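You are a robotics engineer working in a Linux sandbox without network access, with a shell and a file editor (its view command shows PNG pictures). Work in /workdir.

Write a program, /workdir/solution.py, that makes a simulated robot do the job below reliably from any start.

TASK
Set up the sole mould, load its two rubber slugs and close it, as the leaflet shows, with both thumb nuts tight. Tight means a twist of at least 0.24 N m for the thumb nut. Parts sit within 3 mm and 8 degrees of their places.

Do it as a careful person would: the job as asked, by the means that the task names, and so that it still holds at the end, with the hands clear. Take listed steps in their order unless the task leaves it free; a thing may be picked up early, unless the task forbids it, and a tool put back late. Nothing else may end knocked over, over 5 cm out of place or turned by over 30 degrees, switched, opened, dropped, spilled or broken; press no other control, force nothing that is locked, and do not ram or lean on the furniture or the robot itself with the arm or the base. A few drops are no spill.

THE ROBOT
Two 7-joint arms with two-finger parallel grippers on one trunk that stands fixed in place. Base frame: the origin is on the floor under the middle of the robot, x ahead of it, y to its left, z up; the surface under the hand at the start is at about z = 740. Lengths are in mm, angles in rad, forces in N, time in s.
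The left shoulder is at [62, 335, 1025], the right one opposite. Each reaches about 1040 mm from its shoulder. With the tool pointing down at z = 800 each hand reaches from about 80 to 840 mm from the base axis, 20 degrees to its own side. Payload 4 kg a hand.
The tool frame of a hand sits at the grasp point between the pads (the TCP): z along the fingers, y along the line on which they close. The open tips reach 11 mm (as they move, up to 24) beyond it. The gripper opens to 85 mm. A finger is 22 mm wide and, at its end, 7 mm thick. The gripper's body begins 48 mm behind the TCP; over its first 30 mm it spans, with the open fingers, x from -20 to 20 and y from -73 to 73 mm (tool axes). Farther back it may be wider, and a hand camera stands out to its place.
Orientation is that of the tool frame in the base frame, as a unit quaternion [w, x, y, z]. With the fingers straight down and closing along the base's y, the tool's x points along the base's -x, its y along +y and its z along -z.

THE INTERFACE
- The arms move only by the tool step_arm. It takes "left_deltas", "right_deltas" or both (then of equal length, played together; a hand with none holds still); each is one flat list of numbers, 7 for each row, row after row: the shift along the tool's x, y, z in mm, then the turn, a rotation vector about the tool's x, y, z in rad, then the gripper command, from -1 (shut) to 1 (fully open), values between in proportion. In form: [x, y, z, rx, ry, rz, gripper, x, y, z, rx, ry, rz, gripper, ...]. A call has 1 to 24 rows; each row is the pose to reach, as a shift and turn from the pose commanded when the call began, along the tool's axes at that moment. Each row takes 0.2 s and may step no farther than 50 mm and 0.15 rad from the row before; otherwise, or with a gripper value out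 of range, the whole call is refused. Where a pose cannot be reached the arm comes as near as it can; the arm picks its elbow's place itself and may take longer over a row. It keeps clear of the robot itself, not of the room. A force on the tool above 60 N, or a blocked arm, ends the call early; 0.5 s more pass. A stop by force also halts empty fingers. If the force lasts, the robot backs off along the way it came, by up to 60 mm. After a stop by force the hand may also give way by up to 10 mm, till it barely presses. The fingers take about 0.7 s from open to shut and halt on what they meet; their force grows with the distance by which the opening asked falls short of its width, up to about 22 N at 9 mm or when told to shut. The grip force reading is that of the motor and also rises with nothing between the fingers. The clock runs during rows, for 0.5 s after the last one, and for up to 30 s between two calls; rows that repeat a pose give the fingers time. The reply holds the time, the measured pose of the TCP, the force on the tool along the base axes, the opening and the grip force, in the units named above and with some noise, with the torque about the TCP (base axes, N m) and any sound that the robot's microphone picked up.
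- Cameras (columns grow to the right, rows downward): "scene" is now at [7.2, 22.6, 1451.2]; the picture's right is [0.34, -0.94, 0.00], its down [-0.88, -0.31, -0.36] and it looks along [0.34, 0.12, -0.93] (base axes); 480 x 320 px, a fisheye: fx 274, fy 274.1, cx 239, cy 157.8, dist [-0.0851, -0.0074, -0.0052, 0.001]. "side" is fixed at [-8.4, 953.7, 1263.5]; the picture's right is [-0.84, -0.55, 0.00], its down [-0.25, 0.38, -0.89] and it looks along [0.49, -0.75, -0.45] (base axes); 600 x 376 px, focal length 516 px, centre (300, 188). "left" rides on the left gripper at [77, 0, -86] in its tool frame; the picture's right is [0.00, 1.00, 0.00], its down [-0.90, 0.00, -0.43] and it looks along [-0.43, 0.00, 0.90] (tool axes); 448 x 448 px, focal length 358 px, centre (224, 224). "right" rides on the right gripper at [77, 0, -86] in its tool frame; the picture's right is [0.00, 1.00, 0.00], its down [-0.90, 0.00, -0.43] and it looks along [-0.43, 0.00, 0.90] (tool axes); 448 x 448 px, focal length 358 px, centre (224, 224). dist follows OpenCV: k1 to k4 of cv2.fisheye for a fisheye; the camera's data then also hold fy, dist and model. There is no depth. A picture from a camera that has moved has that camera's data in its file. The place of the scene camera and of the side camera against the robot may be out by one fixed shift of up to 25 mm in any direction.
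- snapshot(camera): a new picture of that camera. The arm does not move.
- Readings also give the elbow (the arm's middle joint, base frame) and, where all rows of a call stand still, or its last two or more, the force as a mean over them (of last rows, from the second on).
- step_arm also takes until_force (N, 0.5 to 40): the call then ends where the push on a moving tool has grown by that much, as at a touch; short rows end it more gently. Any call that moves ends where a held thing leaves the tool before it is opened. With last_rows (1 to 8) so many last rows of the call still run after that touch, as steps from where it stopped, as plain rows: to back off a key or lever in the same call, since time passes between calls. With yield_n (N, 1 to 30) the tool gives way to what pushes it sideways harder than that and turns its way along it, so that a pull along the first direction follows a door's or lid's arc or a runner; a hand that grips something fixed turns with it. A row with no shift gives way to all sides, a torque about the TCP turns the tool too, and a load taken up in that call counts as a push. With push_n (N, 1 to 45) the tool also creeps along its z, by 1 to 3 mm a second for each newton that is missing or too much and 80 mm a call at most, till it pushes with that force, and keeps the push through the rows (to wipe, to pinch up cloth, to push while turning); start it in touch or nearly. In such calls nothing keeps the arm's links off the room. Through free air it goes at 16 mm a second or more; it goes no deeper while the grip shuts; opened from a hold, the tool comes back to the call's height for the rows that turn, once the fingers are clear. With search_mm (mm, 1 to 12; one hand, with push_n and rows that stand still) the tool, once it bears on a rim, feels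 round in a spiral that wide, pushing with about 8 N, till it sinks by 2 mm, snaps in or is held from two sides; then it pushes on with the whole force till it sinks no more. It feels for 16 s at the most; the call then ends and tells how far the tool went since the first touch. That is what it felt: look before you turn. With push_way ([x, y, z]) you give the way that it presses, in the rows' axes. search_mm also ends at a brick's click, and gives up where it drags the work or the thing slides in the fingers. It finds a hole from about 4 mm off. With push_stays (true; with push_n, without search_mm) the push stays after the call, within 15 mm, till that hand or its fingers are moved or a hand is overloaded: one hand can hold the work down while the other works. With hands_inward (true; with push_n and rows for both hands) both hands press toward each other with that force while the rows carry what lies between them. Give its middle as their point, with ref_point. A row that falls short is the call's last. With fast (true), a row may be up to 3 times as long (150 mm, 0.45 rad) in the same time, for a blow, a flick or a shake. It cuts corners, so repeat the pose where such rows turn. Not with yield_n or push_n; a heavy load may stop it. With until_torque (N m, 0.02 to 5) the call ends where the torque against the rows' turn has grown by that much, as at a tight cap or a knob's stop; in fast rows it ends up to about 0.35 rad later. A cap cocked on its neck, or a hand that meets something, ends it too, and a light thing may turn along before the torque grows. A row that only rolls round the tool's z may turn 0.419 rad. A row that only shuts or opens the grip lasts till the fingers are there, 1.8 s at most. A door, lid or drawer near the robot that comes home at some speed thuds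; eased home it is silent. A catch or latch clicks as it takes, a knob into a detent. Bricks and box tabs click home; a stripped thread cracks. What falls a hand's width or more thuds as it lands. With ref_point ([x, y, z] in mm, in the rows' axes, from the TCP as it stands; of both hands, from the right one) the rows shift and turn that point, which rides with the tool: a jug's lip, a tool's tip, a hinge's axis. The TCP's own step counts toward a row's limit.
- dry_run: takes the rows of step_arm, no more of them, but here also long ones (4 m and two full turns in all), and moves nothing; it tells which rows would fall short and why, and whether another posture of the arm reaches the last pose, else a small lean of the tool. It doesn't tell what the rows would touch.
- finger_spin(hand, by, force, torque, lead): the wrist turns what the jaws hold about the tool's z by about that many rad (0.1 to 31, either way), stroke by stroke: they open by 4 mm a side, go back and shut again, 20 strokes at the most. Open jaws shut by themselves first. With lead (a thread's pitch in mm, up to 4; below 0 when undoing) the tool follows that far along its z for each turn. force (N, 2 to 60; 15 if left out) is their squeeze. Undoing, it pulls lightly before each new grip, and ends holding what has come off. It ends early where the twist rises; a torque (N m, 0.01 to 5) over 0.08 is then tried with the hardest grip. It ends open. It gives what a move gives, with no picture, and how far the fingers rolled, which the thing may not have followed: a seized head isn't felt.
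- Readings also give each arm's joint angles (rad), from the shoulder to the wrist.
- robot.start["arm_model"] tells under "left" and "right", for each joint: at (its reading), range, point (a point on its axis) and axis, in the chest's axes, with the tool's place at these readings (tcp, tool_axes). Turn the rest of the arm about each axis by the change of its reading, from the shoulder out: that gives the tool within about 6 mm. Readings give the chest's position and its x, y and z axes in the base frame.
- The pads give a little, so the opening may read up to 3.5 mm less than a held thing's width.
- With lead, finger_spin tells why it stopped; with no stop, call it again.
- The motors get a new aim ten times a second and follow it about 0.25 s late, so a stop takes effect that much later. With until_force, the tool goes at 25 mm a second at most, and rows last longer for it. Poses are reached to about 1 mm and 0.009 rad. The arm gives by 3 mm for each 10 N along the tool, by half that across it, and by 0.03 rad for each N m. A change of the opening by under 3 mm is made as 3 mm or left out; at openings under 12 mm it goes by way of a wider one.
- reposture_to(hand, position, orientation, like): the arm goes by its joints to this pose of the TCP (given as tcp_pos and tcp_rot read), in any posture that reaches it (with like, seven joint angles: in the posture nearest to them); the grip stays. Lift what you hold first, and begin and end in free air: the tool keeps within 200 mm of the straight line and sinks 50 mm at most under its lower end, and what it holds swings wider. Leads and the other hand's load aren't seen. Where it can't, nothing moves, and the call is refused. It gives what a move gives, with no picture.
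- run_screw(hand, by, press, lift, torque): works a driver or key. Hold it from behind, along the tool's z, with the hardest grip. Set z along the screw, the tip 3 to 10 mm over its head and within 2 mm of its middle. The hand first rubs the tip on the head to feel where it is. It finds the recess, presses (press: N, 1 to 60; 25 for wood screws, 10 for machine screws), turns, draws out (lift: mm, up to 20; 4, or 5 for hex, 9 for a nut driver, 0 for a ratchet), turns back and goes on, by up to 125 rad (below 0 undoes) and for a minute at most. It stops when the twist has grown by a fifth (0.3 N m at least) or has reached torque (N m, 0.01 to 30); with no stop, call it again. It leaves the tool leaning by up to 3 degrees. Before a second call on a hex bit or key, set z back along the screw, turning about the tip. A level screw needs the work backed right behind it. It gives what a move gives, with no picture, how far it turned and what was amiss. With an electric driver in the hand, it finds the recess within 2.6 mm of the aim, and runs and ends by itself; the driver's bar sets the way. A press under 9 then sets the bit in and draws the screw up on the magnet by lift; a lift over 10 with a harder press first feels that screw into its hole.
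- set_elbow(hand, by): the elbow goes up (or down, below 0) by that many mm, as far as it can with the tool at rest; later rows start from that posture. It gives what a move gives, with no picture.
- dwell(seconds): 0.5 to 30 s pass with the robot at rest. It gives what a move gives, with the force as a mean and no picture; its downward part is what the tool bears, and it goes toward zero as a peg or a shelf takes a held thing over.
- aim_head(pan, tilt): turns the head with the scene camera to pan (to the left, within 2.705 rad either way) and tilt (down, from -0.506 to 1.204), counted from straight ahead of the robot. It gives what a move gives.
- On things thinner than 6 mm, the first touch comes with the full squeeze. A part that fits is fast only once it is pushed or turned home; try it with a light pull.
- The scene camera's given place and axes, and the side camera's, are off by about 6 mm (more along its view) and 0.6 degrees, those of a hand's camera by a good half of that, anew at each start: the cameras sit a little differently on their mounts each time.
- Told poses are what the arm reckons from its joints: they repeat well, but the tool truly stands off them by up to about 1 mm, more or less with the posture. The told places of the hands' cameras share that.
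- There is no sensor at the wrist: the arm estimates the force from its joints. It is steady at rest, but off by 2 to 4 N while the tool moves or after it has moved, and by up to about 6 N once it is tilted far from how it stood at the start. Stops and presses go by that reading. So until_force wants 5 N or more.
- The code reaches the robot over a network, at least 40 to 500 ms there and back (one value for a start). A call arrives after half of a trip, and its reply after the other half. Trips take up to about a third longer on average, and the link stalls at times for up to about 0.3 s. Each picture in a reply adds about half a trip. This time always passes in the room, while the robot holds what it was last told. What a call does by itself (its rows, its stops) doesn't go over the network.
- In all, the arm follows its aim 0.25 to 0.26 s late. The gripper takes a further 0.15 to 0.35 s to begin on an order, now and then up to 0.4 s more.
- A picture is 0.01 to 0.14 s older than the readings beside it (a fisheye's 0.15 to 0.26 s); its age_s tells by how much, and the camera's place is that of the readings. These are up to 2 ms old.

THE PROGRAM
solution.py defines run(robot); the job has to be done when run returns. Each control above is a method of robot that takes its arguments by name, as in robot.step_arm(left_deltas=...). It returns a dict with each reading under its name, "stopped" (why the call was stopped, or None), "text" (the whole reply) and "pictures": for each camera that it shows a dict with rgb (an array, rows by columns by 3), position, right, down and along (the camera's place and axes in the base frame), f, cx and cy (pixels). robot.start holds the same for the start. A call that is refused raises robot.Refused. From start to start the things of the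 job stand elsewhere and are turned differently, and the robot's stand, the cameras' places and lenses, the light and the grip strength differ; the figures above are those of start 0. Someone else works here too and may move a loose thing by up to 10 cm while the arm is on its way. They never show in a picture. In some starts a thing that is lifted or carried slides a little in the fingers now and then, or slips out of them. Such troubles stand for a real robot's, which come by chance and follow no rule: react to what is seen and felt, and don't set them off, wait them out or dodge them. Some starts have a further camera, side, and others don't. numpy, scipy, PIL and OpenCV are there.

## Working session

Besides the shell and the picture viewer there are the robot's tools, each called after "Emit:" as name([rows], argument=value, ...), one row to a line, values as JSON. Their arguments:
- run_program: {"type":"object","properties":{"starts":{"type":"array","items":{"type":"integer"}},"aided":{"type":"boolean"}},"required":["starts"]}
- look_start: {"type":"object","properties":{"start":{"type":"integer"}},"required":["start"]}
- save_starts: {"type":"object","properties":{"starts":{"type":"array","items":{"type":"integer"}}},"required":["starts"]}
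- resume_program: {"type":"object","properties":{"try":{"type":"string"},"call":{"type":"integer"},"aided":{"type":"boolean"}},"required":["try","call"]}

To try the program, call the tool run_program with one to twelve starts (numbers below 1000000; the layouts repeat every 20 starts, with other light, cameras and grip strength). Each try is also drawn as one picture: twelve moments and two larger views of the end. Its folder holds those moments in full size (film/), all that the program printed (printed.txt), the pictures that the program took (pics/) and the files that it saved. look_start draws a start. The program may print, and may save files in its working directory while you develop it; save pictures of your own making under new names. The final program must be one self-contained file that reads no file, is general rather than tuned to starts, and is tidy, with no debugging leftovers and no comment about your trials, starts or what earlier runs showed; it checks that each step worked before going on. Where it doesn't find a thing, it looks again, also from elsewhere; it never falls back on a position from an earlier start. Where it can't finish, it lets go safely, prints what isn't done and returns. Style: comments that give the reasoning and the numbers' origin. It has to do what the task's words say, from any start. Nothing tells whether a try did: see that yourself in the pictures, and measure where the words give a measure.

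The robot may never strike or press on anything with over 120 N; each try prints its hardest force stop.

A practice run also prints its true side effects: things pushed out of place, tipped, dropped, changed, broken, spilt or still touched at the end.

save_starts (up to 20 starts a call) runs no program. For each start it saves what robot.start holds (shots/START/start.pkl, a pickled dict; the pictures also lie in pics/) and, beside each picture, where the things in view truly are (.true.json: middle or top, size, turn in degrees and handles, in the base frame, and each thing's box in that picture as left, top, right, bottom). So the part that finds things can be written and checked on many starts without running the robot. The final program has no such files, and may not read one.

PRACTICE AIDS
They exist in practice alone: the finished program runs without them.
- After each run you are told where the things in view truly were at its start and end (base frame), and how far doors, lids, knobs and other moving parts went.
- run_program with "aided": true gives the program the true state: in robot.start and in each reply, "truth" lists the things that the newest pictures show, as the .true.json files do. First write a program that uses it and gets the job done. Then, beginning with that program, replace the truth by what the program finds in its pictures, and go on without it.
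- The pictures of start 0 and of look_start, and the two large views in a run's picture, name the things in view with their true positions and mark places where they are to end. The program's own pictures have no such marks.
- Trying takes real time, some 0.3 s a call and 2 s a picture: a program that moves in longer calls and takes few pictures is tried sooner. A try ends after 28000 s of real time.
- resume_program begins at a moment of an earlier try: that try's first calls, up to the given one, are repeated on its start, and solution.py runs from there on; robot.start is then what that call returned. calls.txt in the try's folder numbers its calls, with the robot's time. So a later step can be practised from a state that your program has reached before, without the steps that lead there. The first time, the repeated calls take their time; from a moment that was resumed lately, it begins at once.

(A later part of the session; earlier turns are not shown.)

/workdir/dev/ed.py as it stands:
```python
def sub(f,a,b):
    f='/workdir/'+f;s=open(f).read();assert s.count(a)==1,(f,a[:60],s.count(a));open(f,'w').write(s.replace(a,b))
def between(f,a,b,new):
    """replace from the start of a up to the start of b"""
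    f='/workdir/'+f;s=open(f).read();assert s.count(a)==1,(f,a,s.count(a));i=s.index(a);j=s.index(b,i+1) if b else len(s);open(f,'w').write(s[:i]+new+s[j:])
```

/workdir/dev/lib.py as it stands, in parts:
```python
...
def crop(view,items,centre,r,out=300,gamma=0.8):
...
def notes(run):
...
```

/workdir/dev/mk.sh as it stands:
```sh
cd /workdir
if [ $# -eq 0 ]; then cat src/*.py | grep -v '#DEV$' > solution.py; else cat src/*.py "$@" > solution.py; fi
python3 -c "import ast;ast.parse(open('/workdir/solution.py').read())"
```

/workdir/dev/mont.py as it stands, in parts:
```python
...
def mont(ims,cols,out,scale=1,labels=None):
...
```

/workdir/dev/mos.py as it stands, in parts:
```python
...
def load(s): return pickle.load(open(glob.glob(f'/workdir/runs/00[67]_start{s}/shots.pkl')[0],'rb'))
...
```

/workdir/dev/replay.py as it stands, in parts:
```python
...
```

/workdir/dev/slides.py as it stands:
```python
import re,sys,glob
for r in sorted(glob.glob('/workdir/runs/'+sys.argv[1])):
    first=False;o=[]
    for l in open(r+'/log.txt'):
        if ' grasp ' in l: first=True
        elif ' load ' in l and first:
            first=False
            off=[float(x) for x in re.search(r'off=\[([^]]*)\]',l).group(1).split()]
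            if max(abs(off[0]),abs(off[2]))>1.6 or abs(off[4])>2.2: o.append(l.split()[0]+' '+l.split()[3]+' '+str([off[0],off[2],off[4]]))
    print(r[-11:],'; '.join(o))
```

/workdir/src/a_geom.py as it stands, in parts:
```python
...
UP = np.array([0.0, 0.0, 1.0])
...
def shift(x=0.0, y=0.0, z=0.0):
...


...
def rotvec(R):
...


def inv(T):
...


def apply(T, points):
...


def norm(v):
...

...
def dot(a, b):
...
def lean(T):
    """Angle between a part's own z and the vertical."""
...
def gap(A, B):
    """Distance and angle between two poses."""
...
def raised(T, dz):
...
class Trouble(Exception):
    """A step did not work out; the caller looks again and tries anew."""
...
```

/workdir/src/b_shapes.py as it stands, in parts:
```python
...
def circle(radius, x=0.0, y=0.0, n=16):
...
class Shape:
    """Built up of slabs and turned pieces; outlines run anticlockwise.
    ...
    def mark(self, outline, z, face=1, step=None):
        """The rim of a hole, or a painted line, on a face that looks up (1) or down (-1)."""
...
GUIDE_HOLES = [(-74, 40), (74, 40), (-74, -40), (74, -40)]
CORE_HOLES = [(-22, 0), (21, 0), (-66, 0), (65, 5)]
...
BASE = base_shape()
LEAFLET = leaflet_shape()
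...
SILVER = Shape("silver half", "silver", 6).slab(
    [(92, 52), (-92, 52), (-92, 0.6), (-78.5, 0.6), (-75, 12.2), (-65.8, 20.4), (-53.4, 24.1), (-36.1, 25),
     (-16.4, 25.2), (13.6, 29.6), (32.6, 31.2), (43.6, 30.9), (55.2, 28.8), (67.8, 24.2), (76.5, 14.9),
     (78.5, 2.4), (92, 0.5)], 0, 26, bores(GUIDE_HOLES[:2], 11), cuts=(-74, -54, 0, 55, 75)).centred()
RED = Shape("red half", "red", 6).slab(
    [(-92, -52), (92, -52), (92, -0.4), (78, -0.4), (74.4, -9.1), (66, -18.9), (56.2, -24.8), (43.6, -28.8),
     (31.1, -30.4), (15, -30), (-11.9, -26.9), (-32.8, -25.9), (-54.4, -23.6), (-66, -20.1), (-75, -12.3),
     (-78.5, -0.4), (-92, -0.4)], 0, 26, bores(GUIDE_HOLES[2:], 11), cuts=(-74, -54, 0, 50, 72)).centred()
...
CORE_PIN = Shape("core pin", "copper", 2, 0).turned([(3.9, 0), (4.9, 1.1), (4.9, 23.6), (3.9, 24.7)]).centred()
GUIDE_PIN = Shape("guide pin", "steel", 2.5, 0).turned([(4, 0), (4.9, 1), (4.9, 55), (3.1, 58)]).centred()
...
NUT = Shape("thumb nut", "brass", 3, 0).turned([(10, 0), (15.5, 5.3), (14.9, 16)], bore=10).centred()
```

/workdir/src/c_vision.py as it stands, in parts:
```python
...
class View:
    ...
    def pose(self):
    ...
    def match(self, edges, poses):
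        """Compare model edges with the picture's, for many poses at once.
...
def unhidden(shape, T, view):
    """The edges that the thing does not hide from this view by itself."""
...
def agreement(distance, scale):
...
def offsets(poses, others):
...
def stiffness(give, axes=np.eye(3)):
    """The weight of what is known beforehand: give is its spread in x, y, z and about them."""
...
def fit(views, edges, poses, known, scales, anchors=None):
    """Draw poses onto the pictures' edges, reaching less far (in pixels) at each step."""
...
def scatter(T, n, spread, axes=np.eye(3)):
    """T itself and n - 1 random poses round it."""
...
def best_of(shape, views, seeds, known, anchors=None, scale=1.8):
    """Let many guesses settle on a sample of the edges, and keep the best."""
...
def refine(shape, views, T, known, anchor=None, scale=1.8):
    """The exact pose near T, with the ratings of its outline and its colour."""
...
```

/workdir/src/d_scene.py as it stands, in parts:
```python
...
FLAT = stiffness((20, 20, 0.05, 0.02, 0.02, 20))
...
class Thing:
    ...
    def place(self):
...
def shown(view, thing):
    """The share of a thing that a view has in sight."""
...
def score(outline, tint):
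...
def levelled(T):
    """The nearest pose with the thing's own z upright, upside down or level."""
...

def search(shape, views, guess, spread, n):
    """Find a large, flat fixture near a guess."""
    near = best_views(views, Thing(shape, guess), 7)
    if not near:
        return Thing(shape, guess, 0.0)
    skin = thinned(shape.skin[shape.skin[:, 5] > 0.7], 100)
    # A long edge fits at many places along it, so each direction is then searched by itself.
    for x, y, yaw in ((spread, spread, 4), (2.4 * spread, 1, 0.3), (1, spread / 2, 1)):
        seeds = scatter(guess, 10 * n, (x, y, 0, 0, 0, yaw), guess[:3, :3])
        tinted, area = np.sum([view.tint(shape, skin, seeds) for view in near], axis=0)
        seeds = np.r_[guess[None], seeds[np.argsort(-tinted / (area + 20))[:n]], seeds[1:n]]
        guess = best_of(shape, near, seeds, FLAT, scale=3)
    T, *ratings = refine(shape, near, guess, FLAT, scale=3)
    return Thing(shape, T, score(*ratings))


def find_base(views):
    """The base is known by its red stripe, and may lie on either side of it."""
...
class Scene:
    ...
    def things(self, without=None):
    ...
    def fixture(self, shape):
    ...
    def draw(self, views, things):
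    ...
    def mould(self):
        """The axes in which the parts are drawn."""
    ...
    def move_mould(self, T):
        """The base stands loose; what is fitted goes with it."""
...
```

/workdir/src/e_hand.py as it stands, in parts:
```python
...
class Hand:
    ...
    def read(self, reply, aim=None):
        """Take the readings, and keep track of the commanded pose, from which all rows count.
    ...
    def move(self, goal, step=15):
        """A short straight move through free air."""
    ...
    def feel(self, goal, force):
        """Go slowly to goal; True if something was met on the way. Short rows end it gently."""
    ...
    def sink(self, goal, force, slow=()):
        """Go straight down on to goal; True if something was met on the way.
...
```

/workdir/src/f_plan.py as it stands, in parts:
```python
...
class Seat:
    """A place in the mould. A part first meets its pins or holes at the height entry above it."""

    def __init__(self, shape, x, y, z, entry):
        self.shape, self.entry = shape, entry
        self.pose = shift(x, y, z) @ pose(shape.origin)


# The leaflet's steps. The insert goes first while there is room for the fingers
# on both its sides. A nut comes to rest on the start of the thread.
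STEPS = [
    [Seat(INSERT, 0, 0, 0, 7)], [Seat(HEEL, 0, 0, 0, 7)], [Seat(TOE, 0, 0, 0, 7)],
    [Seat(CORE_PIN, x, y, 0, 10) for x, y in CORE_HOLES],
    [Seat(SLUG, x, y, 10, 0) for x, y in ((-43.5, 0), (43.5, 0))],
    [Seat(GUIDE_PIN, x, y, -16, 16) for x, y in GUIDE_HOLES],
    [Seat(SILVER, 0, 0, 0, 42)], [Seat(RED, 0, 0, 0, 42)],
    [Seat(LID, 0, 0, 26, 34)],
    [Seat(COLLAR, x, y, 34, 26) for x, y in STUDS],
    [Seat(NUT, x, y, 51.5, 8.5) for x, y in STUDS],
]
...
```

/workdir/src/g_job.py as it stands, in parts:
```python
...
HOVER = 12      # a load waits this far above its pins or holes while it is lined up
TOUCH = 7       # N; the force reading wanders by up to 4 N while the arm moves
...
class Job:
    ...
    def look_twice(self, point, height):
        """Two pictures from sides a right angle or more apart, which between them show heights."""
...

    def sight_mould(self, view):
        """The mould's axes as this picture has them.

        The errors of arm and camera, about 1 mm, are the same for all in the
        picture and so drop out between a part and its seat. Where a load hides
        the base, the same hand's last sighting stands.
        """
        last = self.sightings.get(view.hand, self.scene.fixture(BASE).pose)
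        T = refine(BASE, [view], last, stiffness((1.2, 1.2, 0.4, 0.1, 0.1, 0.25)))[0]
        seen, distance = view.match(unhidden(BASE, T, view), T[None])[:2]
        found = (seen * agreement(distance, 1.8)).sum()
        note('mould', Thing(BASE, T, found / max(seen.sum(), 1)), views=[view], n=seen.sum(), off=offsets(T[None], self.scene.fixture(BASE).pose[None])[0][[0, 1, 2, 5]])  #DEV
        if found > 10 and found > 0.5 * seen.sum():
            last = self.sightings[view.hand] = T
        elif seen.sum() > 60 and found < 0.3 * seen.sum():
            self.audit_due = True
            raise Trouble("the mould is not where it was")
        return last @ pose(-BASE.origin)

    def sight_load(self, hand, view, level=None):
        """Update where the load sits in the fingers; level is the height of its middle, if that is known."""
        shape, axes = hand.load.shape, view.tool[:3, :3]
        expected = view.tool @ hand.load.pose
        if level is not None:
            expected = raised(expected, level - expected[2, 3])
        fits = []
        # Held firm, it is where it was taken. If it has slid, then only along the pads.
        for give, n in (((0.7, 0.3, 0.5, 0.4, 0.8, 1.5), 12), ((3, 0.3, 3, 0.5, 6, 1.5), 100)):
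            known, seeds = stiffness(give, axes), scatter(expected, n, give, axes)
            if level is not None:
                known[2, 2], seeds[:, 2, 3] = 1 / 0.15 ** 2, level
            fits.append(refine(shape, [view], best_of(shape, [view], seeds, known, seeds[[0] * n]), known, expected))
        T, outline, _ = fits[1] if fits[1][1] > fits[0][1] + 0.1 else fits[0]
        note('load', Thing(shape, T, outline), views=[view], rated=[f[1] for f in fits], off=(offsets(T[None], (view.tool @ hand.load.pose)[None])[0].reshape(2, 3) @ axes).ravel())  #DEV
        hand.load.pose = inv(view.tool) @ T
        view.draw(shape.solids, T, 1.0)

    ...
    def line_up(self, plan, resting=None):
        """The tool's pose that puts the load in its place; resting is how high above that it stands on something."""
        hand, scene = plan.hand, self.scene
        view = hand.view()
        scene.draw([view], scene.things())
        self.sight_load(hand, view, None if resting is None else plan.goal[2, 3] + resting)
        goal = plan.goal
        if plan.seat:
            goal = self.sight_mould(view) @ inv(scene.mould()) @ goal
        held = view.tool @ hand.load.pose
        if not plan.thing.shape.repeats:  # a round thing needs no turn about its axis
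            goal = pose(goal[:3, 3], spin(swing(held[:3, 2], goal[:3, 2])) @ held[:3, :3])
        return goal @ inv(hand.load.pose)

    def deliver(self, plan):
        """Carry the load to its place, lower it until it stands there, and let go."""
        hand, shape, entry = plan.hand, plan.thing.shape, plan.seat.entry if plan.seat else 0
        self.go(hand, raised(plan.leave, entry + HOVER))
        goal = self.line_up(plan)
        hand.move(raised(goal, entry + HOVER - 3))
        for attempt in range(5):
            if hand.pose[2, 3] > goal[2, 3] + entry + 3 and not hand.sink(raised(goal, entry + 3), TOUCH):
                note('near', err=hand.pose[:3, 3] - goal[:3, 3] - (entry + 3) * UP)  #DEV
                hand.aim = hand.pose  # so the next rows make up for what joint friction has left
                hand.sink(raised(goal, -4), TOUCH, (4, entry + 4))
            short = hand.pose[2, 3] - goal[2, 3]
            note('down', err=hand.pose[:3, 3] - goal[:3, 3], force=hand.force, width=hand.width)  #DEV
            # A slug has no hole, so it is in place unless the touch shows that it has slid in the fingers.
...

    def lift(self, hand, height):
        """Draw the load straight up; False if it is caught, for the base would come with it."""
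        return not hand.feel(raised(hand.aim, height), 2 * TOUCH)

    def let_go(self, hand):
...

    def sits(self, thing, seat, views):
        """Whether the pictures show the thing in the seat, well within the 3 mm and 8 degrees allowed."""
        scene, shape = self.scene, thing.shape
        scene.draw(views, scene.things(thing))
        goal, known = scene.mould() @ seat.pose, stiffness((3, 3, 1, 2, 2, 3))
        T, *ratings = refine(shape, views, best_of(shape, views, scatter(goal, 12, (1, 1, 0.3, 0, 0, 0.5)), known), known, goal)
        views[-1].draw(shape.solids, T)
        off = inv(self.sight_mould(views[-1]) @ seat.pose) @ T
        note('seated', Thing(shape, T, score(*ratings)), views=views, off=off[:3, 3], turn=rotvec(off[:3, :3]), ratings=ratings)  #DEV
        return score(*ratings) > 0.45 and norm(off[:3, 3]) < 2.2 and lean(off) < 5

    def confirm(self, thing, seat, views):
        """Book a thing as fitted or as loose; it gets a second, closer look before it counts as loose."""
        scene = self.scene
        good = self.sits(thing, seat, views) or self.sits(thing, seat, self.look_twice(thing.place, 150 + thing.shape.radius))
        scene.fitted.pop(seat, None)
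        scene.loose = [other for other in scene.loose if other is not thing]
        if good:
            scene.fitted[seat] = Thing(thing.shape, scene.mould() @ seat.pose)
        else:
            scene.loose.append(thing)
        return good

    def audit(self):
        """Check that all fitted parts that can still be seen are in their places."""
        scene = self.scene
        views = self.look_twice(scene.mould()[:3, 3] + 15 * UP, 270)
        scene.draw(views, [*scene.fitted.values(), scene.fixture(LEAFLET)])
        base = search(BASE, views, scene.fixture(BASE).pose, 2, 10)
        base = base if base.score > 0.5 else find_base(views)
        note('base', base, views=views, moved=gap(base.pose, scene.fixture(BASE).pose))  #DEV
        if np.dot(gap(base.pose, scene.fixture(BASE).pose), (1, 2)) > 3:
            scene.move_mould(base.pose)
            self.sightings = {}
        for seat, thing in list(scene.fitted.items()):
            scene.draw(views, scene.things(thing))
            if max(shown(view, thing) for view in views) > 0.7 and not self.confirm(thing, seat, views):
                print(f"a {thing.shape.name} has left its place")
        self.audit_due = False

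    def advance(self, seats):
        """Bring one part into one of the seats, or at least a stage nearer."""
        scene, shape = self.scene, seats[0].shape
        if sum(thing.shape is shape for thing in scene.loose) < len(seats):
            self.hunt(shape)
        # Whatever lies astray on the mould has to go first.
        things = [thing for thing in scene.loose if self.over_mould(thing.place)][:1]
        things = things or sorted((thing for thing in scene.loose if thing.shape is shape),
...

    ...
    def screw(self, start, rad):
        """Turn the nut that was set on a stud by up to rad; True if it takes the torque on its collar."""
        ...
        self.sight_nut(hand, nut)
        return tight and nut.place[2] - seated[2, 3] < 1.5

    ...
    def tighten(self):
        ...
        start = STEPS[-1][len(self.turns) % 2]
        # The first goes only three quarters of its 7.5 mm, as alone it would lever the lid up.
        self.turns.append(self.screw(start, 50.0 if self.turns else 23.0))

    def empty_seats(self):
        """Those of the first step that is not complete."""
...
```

```bash
cd /workdir; cat > /tmp/e.py <<'E'
exec(open('/workdir/dev/ed.py').read())
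g='src/g_job.py'
between(g,"    def sight_mould(self, view):","    def sight_load(",'''    def sight_mould(self, views):
        """The mould's axes as these pictures of one hand have them.

        The errors of arm and camera, about 1 mm, are the same for all in a
        picture and so drop out between a part and its seat. Where a load hides
        the base, the same hand's last sighting stands.
        """
        hand, base = views[-1].hand, self.scene.fixture(BASE).pose
        last = self.sightings.get(hand, base)
        T = refine(BASE, views, last, stiffness((1.2, 1.2, 0.3, 0.1, 0.1, 0.25)), raised(last, base[2, 3] - last[2, 3]))[0]
        seen, distance = views[-1].match(unhidden(BASE, T, views[-1]), T[None])[:2]
        found = (seen * agreement(distance, 1.8)).sum()
        note('mould', Thing(BASE, T, found / max(seen.sum(), 1)), views=views, n=seen.sum(), off=offsets(T[None], base[None])[0][[0, 1, 2, 5]])  #DEV
        if found > 10 and found > 0.5 * seen.sum():
            last = self.sightings[hand] = pose(T[:3, 3], levelled(T)[:3, :3])
        elif seen.sum() > 60 and found < 0.3 * seen.sum():
            self.audit_due = True
            raise Trouble("the mould is not where it was")
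        return last @ pose(-BASE.origin)

''')
sub(g,'''            goal = self.sight_mould(view) @ inv(scene.mould()) @ goal
''','''            goal = self.sight_mould([view]) @ inv(scene.mould()) @ goal
        if plan.seat and plan.seat.hole:
            # A plate has play on its dowels, so a pin is aimed at the hole itself.
            mouth = shift(*goal[:2, 3], goal[2, 3] - shape.size[2] / 2 + plan.seat.entry)
            goal = shift(*sight_rim(view, mouth, plan.seat.hole)[:2]) @ goal
''')
sub(g,'''        hand, scene = plan.hand, self.scene
        view = hand.view()
''','''        hand, scene, shape = plan.hand, self.scene, plan.thing.shape
        view = hand.view()
''')
sub(g,"        if not plan.thing.shape.repeats:  # a round","        if not shape.repeats:  # a round")
between(g,"        goal = self.line_up(plan)\n","    def lift(",'''        goal, force = self.line_up(plan), TOUCH
        hand.move(raised(goal, entry + HOVER - 3))
        foot = shape.corners[shape.corners[:, 2] < 1.5 - shape.size[2] / 2]
        for attempt in range(8):
            if hand.pose[2, 3] < goal[2, 3] + entry + 3 or not hand.sink(raised(goal, entry + 3), TOUCH):
                note('near', err=hand.pose[:3, 3] - goal[:3, 3] - (entry + 3) * UP)  #DEV
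                hand.aim = hand.pose  # so the next rows make up for what joint friction has left
                hand.sink(raised(goal, -4), force, (4, entry + 4))
            short = hand.pose[2, 3] - goal[2, 3]
            note('down', err=hand.pose[:3, 3] - goal[:3, 3], force=hand.force, width=hand.width)  #DEV
            # A slug has no hole, so it is in place unless the touch shows that it has slid in the fingers.
            if not plan.seat or (short < 2 and (entry or short > -1.2 or attempt)):
                break
            # What the part stands on tells its height, which one picture alone does not.
            goal = self.line_up(plan, entry if abs(short - entry) < 2.5 or not entry else None)
            held = hand.pose @ hand.load.pose
            underside = abs(apply(held, foot * (1, 1, np.sign(held[2, 2])))[:, 2] - plan.goal[2, 3] + shape.size[2] / 2)
            note('under', low=underside.min(), high=underside.max())  #DEV
            # A part that is on its pins or in its hole already only has to be eased.
            engaged = underside.max() < entry - 2.5
            if (engaged and underside.max() < 3.5) or not self.lift(hand, 6 if engaged else entry + 6 - underside.min()):
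                break
            # Should the picture mislead, the later tries feel round its answer, by about the play in a hole.
            if attempt and entry:
                goal = shift(*1.5 * circle(1, n=8)[3 * attempt % 8]) @ goal
            if engaged:
                hand.feel(raised(goal, hand.pose[2, 3] - goal[2, 3]), 2 * TOUCH)
            else:
                hand.move(raised(goal, entry + 6))
            force = 2 * TOUCH if engaged else TOUCH
        else:
            raise Trouble(f"the {shape.name} does not go into its place")
        return self.let_go(hand)

''')
between(g,"    def sits(self","    def advance(",'''    def sits(self, thing, seat, views):
        """Whether the pictures show the thing in the seat.

        A part on pins or in a hole is either home or far from it. A slug has
        to be seen well within the 3 mm allowed.
        """
        scene, shape = self.scene, thing.shape
        scene.draw(views, scene.things(thing))
        goal, known = scene.mould() @ seat.pose, stiffness((3, 3, 1, 2, 2, 3))
        T, *ratings = refine(shape, views, best_of(shape, views, scatter(goal, 12, (1, 1, 0.3, 0, 0, 0.5)), known), known, goal)
        for view in views:
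            view.draw(shape.solids, T)
        off = inv(self.sight_mould(views) @ seat.pose) @ T
        note('seated', Thing(shape, T, score(*ratings)), views=views, off=off[:3, 3], turn=rotvec(off[:3, :3]), ratings=ratings)  #DEV
        return (score(*ratings) > 0.45 and norm(off[:2, 3]) < (3.5 if seat.entry else 2.2)
                and abs(off[2, 3]) < 3 and lean(off) < 5)

    def book(self, thing, seat, fitted):
        scene = self.scene
        scene.fitted.pop(seat, None)
        scene.loose = [other for other in scene.loose if other is not thing]
        if fitted:
            scene.fitted[seat] = Thing(thing.shape, scene.mould() @ seat.pose)
        else:
            scene.loose.append(thing)
        return fitted

    def confirm(self, thing, seat, views):
        """Book a thing as fitted or as loose; it gets a second, closer look before it counts as loose."""
        return self.book(thing, seat, self.sits(thing, seat, views)
                         or self.sits(thing, seat, self.look_twice(thing.place, 150 + thing.shape.radius)))

    def audit(self):
        """Check the base, all fitted parts that can still be seen, and the seats that are next."""
        scene, base = self.scene, self.scene.fixture(BASE)
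        views = self.look_twice(scene.mould()[:3, 3] + 15 * UP, 270)
        scene.draw(views, [*scene.fitted.values(), scene.fixture(LEAFLET)])
        # The lid may hide the stripe, so the outline alone has to show that the base has stayed.
        T, outline, _ = refine(BASE, views, base.pose, FLAT, scale=2.5)
        T = T if outline > 0.6 else find_base(views).pose
        note('base', Thing(BASE, T, outline), views=views, moved=gap(T, base.pose))  #DEV
        if np.dot(gap(T, base.pose), (1, 2)) > 3:
            scene.move_mould(T)
            self.sightings = {}
        for seat, thing in list(scene.fitted.items()):
            scene.draw(views, scene.things(thing))
            if max(shown(view, thing) for view in views) > 0.7 and not self.confirm(thing, seat, views):
                print(f"a {thing.shape.name} has left its place")
        for seat in self.empty_seats():
            goal = Thing(seat.shape, scene.mould() @ seat.pose)
            thing = next((other for other in scene.loose if other.shape is seat.shape
                          and norm(other.place[:2] - goal.place[:2]) < 8), goal)
            if self.sits(thing, seat, views) and self.sits(thing, seat, self.look_twice(goal.place, 150 + seat.shape.radius)):
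                self.book(thing, seat, True)
        self.audit_due = False

''')
sub(g,"seated[2, 3] < 1.5","seated[2, 3] < 2.5")
sub(g,'''        # The first goes only three quarters of its 7.5 mm, as alone it would lever the lid up.
        self.turns.append(self.screw(start, 50.0 if self.turns else 23.0))''','''        # A nut has 9 mm to go, some 39 rad. The first stops short, as alone it would lever the lid up.
        self.turns.append(self.screw(start, 60.0 if self.turns else 31.0))''')
f='src/f_plan.py'
sub(f,'''    """A place in the mould. A part first meets its pins or holes at the height entry above it."""

    def __init__(self, shape, x, y, z, entry):
        self.shape, self.entry = shape, entry
''','''    """A place in the mould. A part first meets its pins, or a hole that wide, at the height entry above it."""

    def __init__(self, shape, x, y, z, entry, hole=0):
        self.shape, self.entry, self.hole = shape, entry, hole
''')
sub(f,"# on both its sides. A nut comes to rest on the start of the thread.","# on both its sides. The halves are held apart by their play on the pins, or the\n# second catches on the first. A nut comes to rest on the start of the thread.")
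sub(f,"Seat(CORE_PIN, x, y, 0, 10)","Seat(CORE_PIN, x, y, 0, 10, 11)")
sub(f,"Seat(GUIDE_PIN, x, y, -16, 16)","Seat(GUIDE_PIN, x, y, -16, 16, 10.4)")
sub(f,"[Seat(SILVER, 0, 0, 0, 42)], [Seat(RED, 0, 0, 0, 42)]","[Seat(SILVER, 0, 0.8, 0, 42)], [Seat(RED, 0, -0.8, 0, 42)]")
sub(f,"Seat(NUT, x, y, 51.5, 8.5)","Seat(NUT, x, y, 53.5, 6.5)")
sub('src/d_scene.py',"def search(shape, views, guess, spread, n):",'''def sight_rim(view, T, diameter):
    """By how much a level hole lies off the place T where it is expected."""
    rim = Shape("rim", None, 1.2).mark(circle(diameter / 2, n=32), 0).edges
    found = fit([view], [rim], T[None], stiffness((0.8, 0.8, 0.02, 0.01, 0.01, 0.01)), (3, 2, 1.5, 1.2, 1.2))
    seen, distance = view.match(rim, found)[:2]
    note('rim', off=found[0, :3, 3] - T[:3, 3], seen=seen.mean(), fits=(seen * agreement(distance, 1.8)).mean())  #DEV
    return (found[0, :3, 3] - T[:3, 3]) * ((seen * agreement(distance, 1.8)).mean() > 0.45)


def search(shape, views, guess, spread, n):''')
E
python3 /tmp/e.py; cat > dev/t.py <<'E'
exec(open('/workdir/dev/lib.py').read())
def note(tag,**k): print(' ',tag,{a:np.round(b,2).tolist() for a,b in k.items()},end='')
ims=[]
for r in (41,49):
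    N=notes(f'015_start{r}')
    for i,n in enumerate(N):
        if n.tag=='load' and n.thing.shape in(CORE_PIN,GUIDE_PIN):
            m=N[i+1]
            if m.tag!='mould': continue
            v=n.views()[0];n.scene.draw([v],n.scene.things());v.draw(n.thing.shape.solids,n.thing.pose,1.0)
            M=m.thing.pose@pose(-BASE.origin)
            hs,z,d=(CORE_HOLES,10,11) if n.thing.shape is CORE_PIN else (GUIDE_HOLES,0,10.4)
            h=min(hs,key=lambda h:norm(apply(M,(*h,0))[:2]-n.thing.place[:2]));T=pose(apply(M,(*h,z)))
            print(r,n.call,h,end='');o=sight_rim(v,T,d);print()
            if len(ims)<12 and r==41:
                S=Shape("rim", None, 1.2).mark(circle(d / 2, n=32), 0);ims.append(crop(v,[(S,pose(o)@T)],T[:3,3],14,200))
mont(ims,6,'/workdir/dev/o.png')
E
python3 dev/t.py
```

```text
41 151 (-22, 0)  rim {'off': [0.15, -0.45, -0.0], 'seen': 0.64, 'fits': 0.62}
41 170 (21, 0)  rim {'off': [-0.49, -0.41, -0.0], 'seen': 0.61, 'fits': 0.6}
41 174 (21, 0)  rim {'off': [-0.23, -0.46, -0.0], 'seen': 0.29, 'fits': 0.28}
41 179 (21, 0)  rim {'off': [-0.25, -0.41, -0.0], 'seen': 0.29, 'fits': 0.28}
41 186 (21, 0)  rim {'off': [-0.28, -0.37, -0.0], 'seen': 0.29, 'fits': 0.28}
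41 204 (-66, 0)  rim {'off': [0.31, -0.2, 0.0], 'seen': 0.61, 'fits': 0.6}
41 229 (65, 5)  rim {'off': [-0.47, -0.96, -0.0], 'seen': 0.5, 'fits': 0.42}
41 234 (65, 5)  rim {'off': [-0.25, -0.36, -0.0], 'seen': 0.29, 'fits': 0.27}
41 239 (65, 5)  rim {'off': [0.16, -0.43, -0.0], 'seen': 0.21, 'fits': 0.18}
41 244 (65, 5)  rim {'off': [-0.21, -0.26, -0.0], 'seen': 0.32, 'fits': 0.3}
41 302 (74, 40)  rim {'off': [0.03, 0.08, 0.0], 'seen': 0.67, 'fits': 0.64}
41 320 (-74, 40)  rim {'off': [0.03, 0.26, -0.0], 'seen': 0.67, 'fits': 0.64}
41 337 (74, -40)  rim {'off': [0.03, 0.06, 0.0], 'seen': 0.59, 'fits': 0.56}
41 357 (-74, -40)  rim {'off': [0.05, 0.32, -0.0], 'seen': 0.7, 'fits': 0.67}
49 137 (-22, 0)  rim {'off': [0.48, -0.58, -0.0], 'seen': 0.64, 'fits': 0.63}
49 156 (21, 0)  rim {'off': [0.24, 0.23, 0.0], 'seen': 0.64, 'fits': 0.63}
49 178 (65, 5)  rim {'off': [0.48, -0.01, -0.0], 'seen': 0.61, 'fits': 0.58}
49 227 (-66, 0)  rim {'off': [0.05, 0.4, 0.0], 'seen': 0.5, 'fits': 0.5}
49 286 (74, -40)  rim {'off': [0.01, 0.17, -0.0], 'seen': 0.67, 'fits': 0.62}
49 310 (74, 40)  rim {'off': [-0.08, 0.05, 0.0], 'seen': 0.67, 'fits': 0.64}
49 332 (-74, 40)  rim {'off': [-0.06, 0.36, -0.0], 'seen': 0.67, 'fits': 0.62}
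49 352 (-74, -40)  rim {'off': [0.21, 0.03, 0.0], 'seen': 0.52, 'fits': 0.49}
```

View /workdir/dev/o.png

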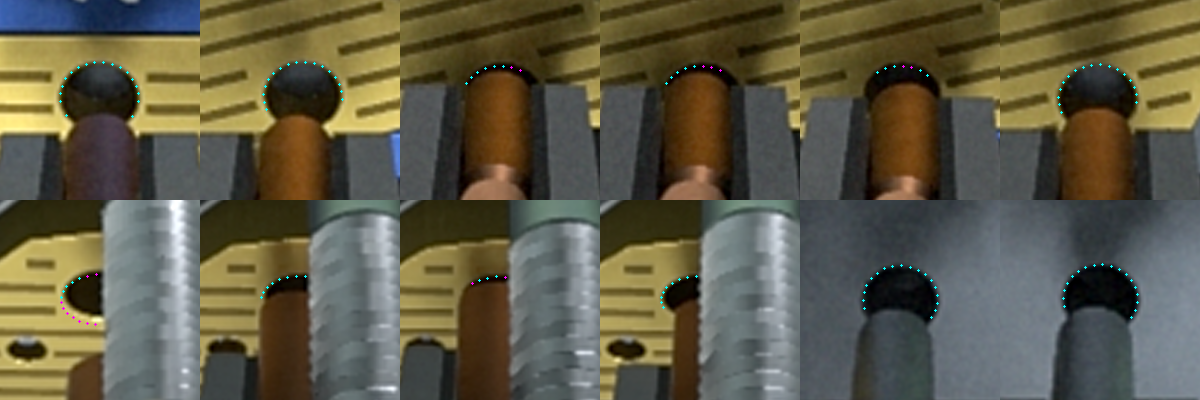

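```bash
cd /workdir; sed -i 's/agreement(distance, 1.8)).mean() > 0.45)/agreement(distance, 1.8)).mean() > 0.2)/' src/d_scene.py; sh dev/mk.sh dev/tail.py; time python3 dev/replay.py 015_start40 8
```

```text
285 552s measure guide pin s0.81 [574.9 -37.9 777.9] t0 tru[-0.15 0.14 -0.1]t0 joint=0.79 moved=[0.17 0.05 -0.09] last=[0.01 -0.07 0] ratings=[0.81 0.78]
285 552s plan left guide pin c1.9 p0 o16 seat[450.0 146.0]
288 558s grasp guide pin s1.00 tru[-0.15 0.14 -0.1]t0 short=0.63 width=9.9 want=9.9 force=[-0.1 -0.9 1.7]
291 563s load guide pin s0.82 tru[-0.01 0.66 0.11]t0 rated=[0.82 0.85] off=[0.11 0.01 0.09 0.12 -0.19 0.01]
291 563s mould base s0.84 n=106 off=[-0.02 0.76 -0.07 -0.1]
291 563s rim off=[0.06 -0.52 -0] seen=0.67 fits=0.63
294 569s TROUBLE text=the left arm does not get to its pose
297 574s end real=44.7 cpu=44.3
the heel plate is not where it was; trying again
the left arm does not get to its pose; trying again
diverges at 298/556 step_arm
real	0m45.920s
user	0m45.035s
sys	0m0.672s
```

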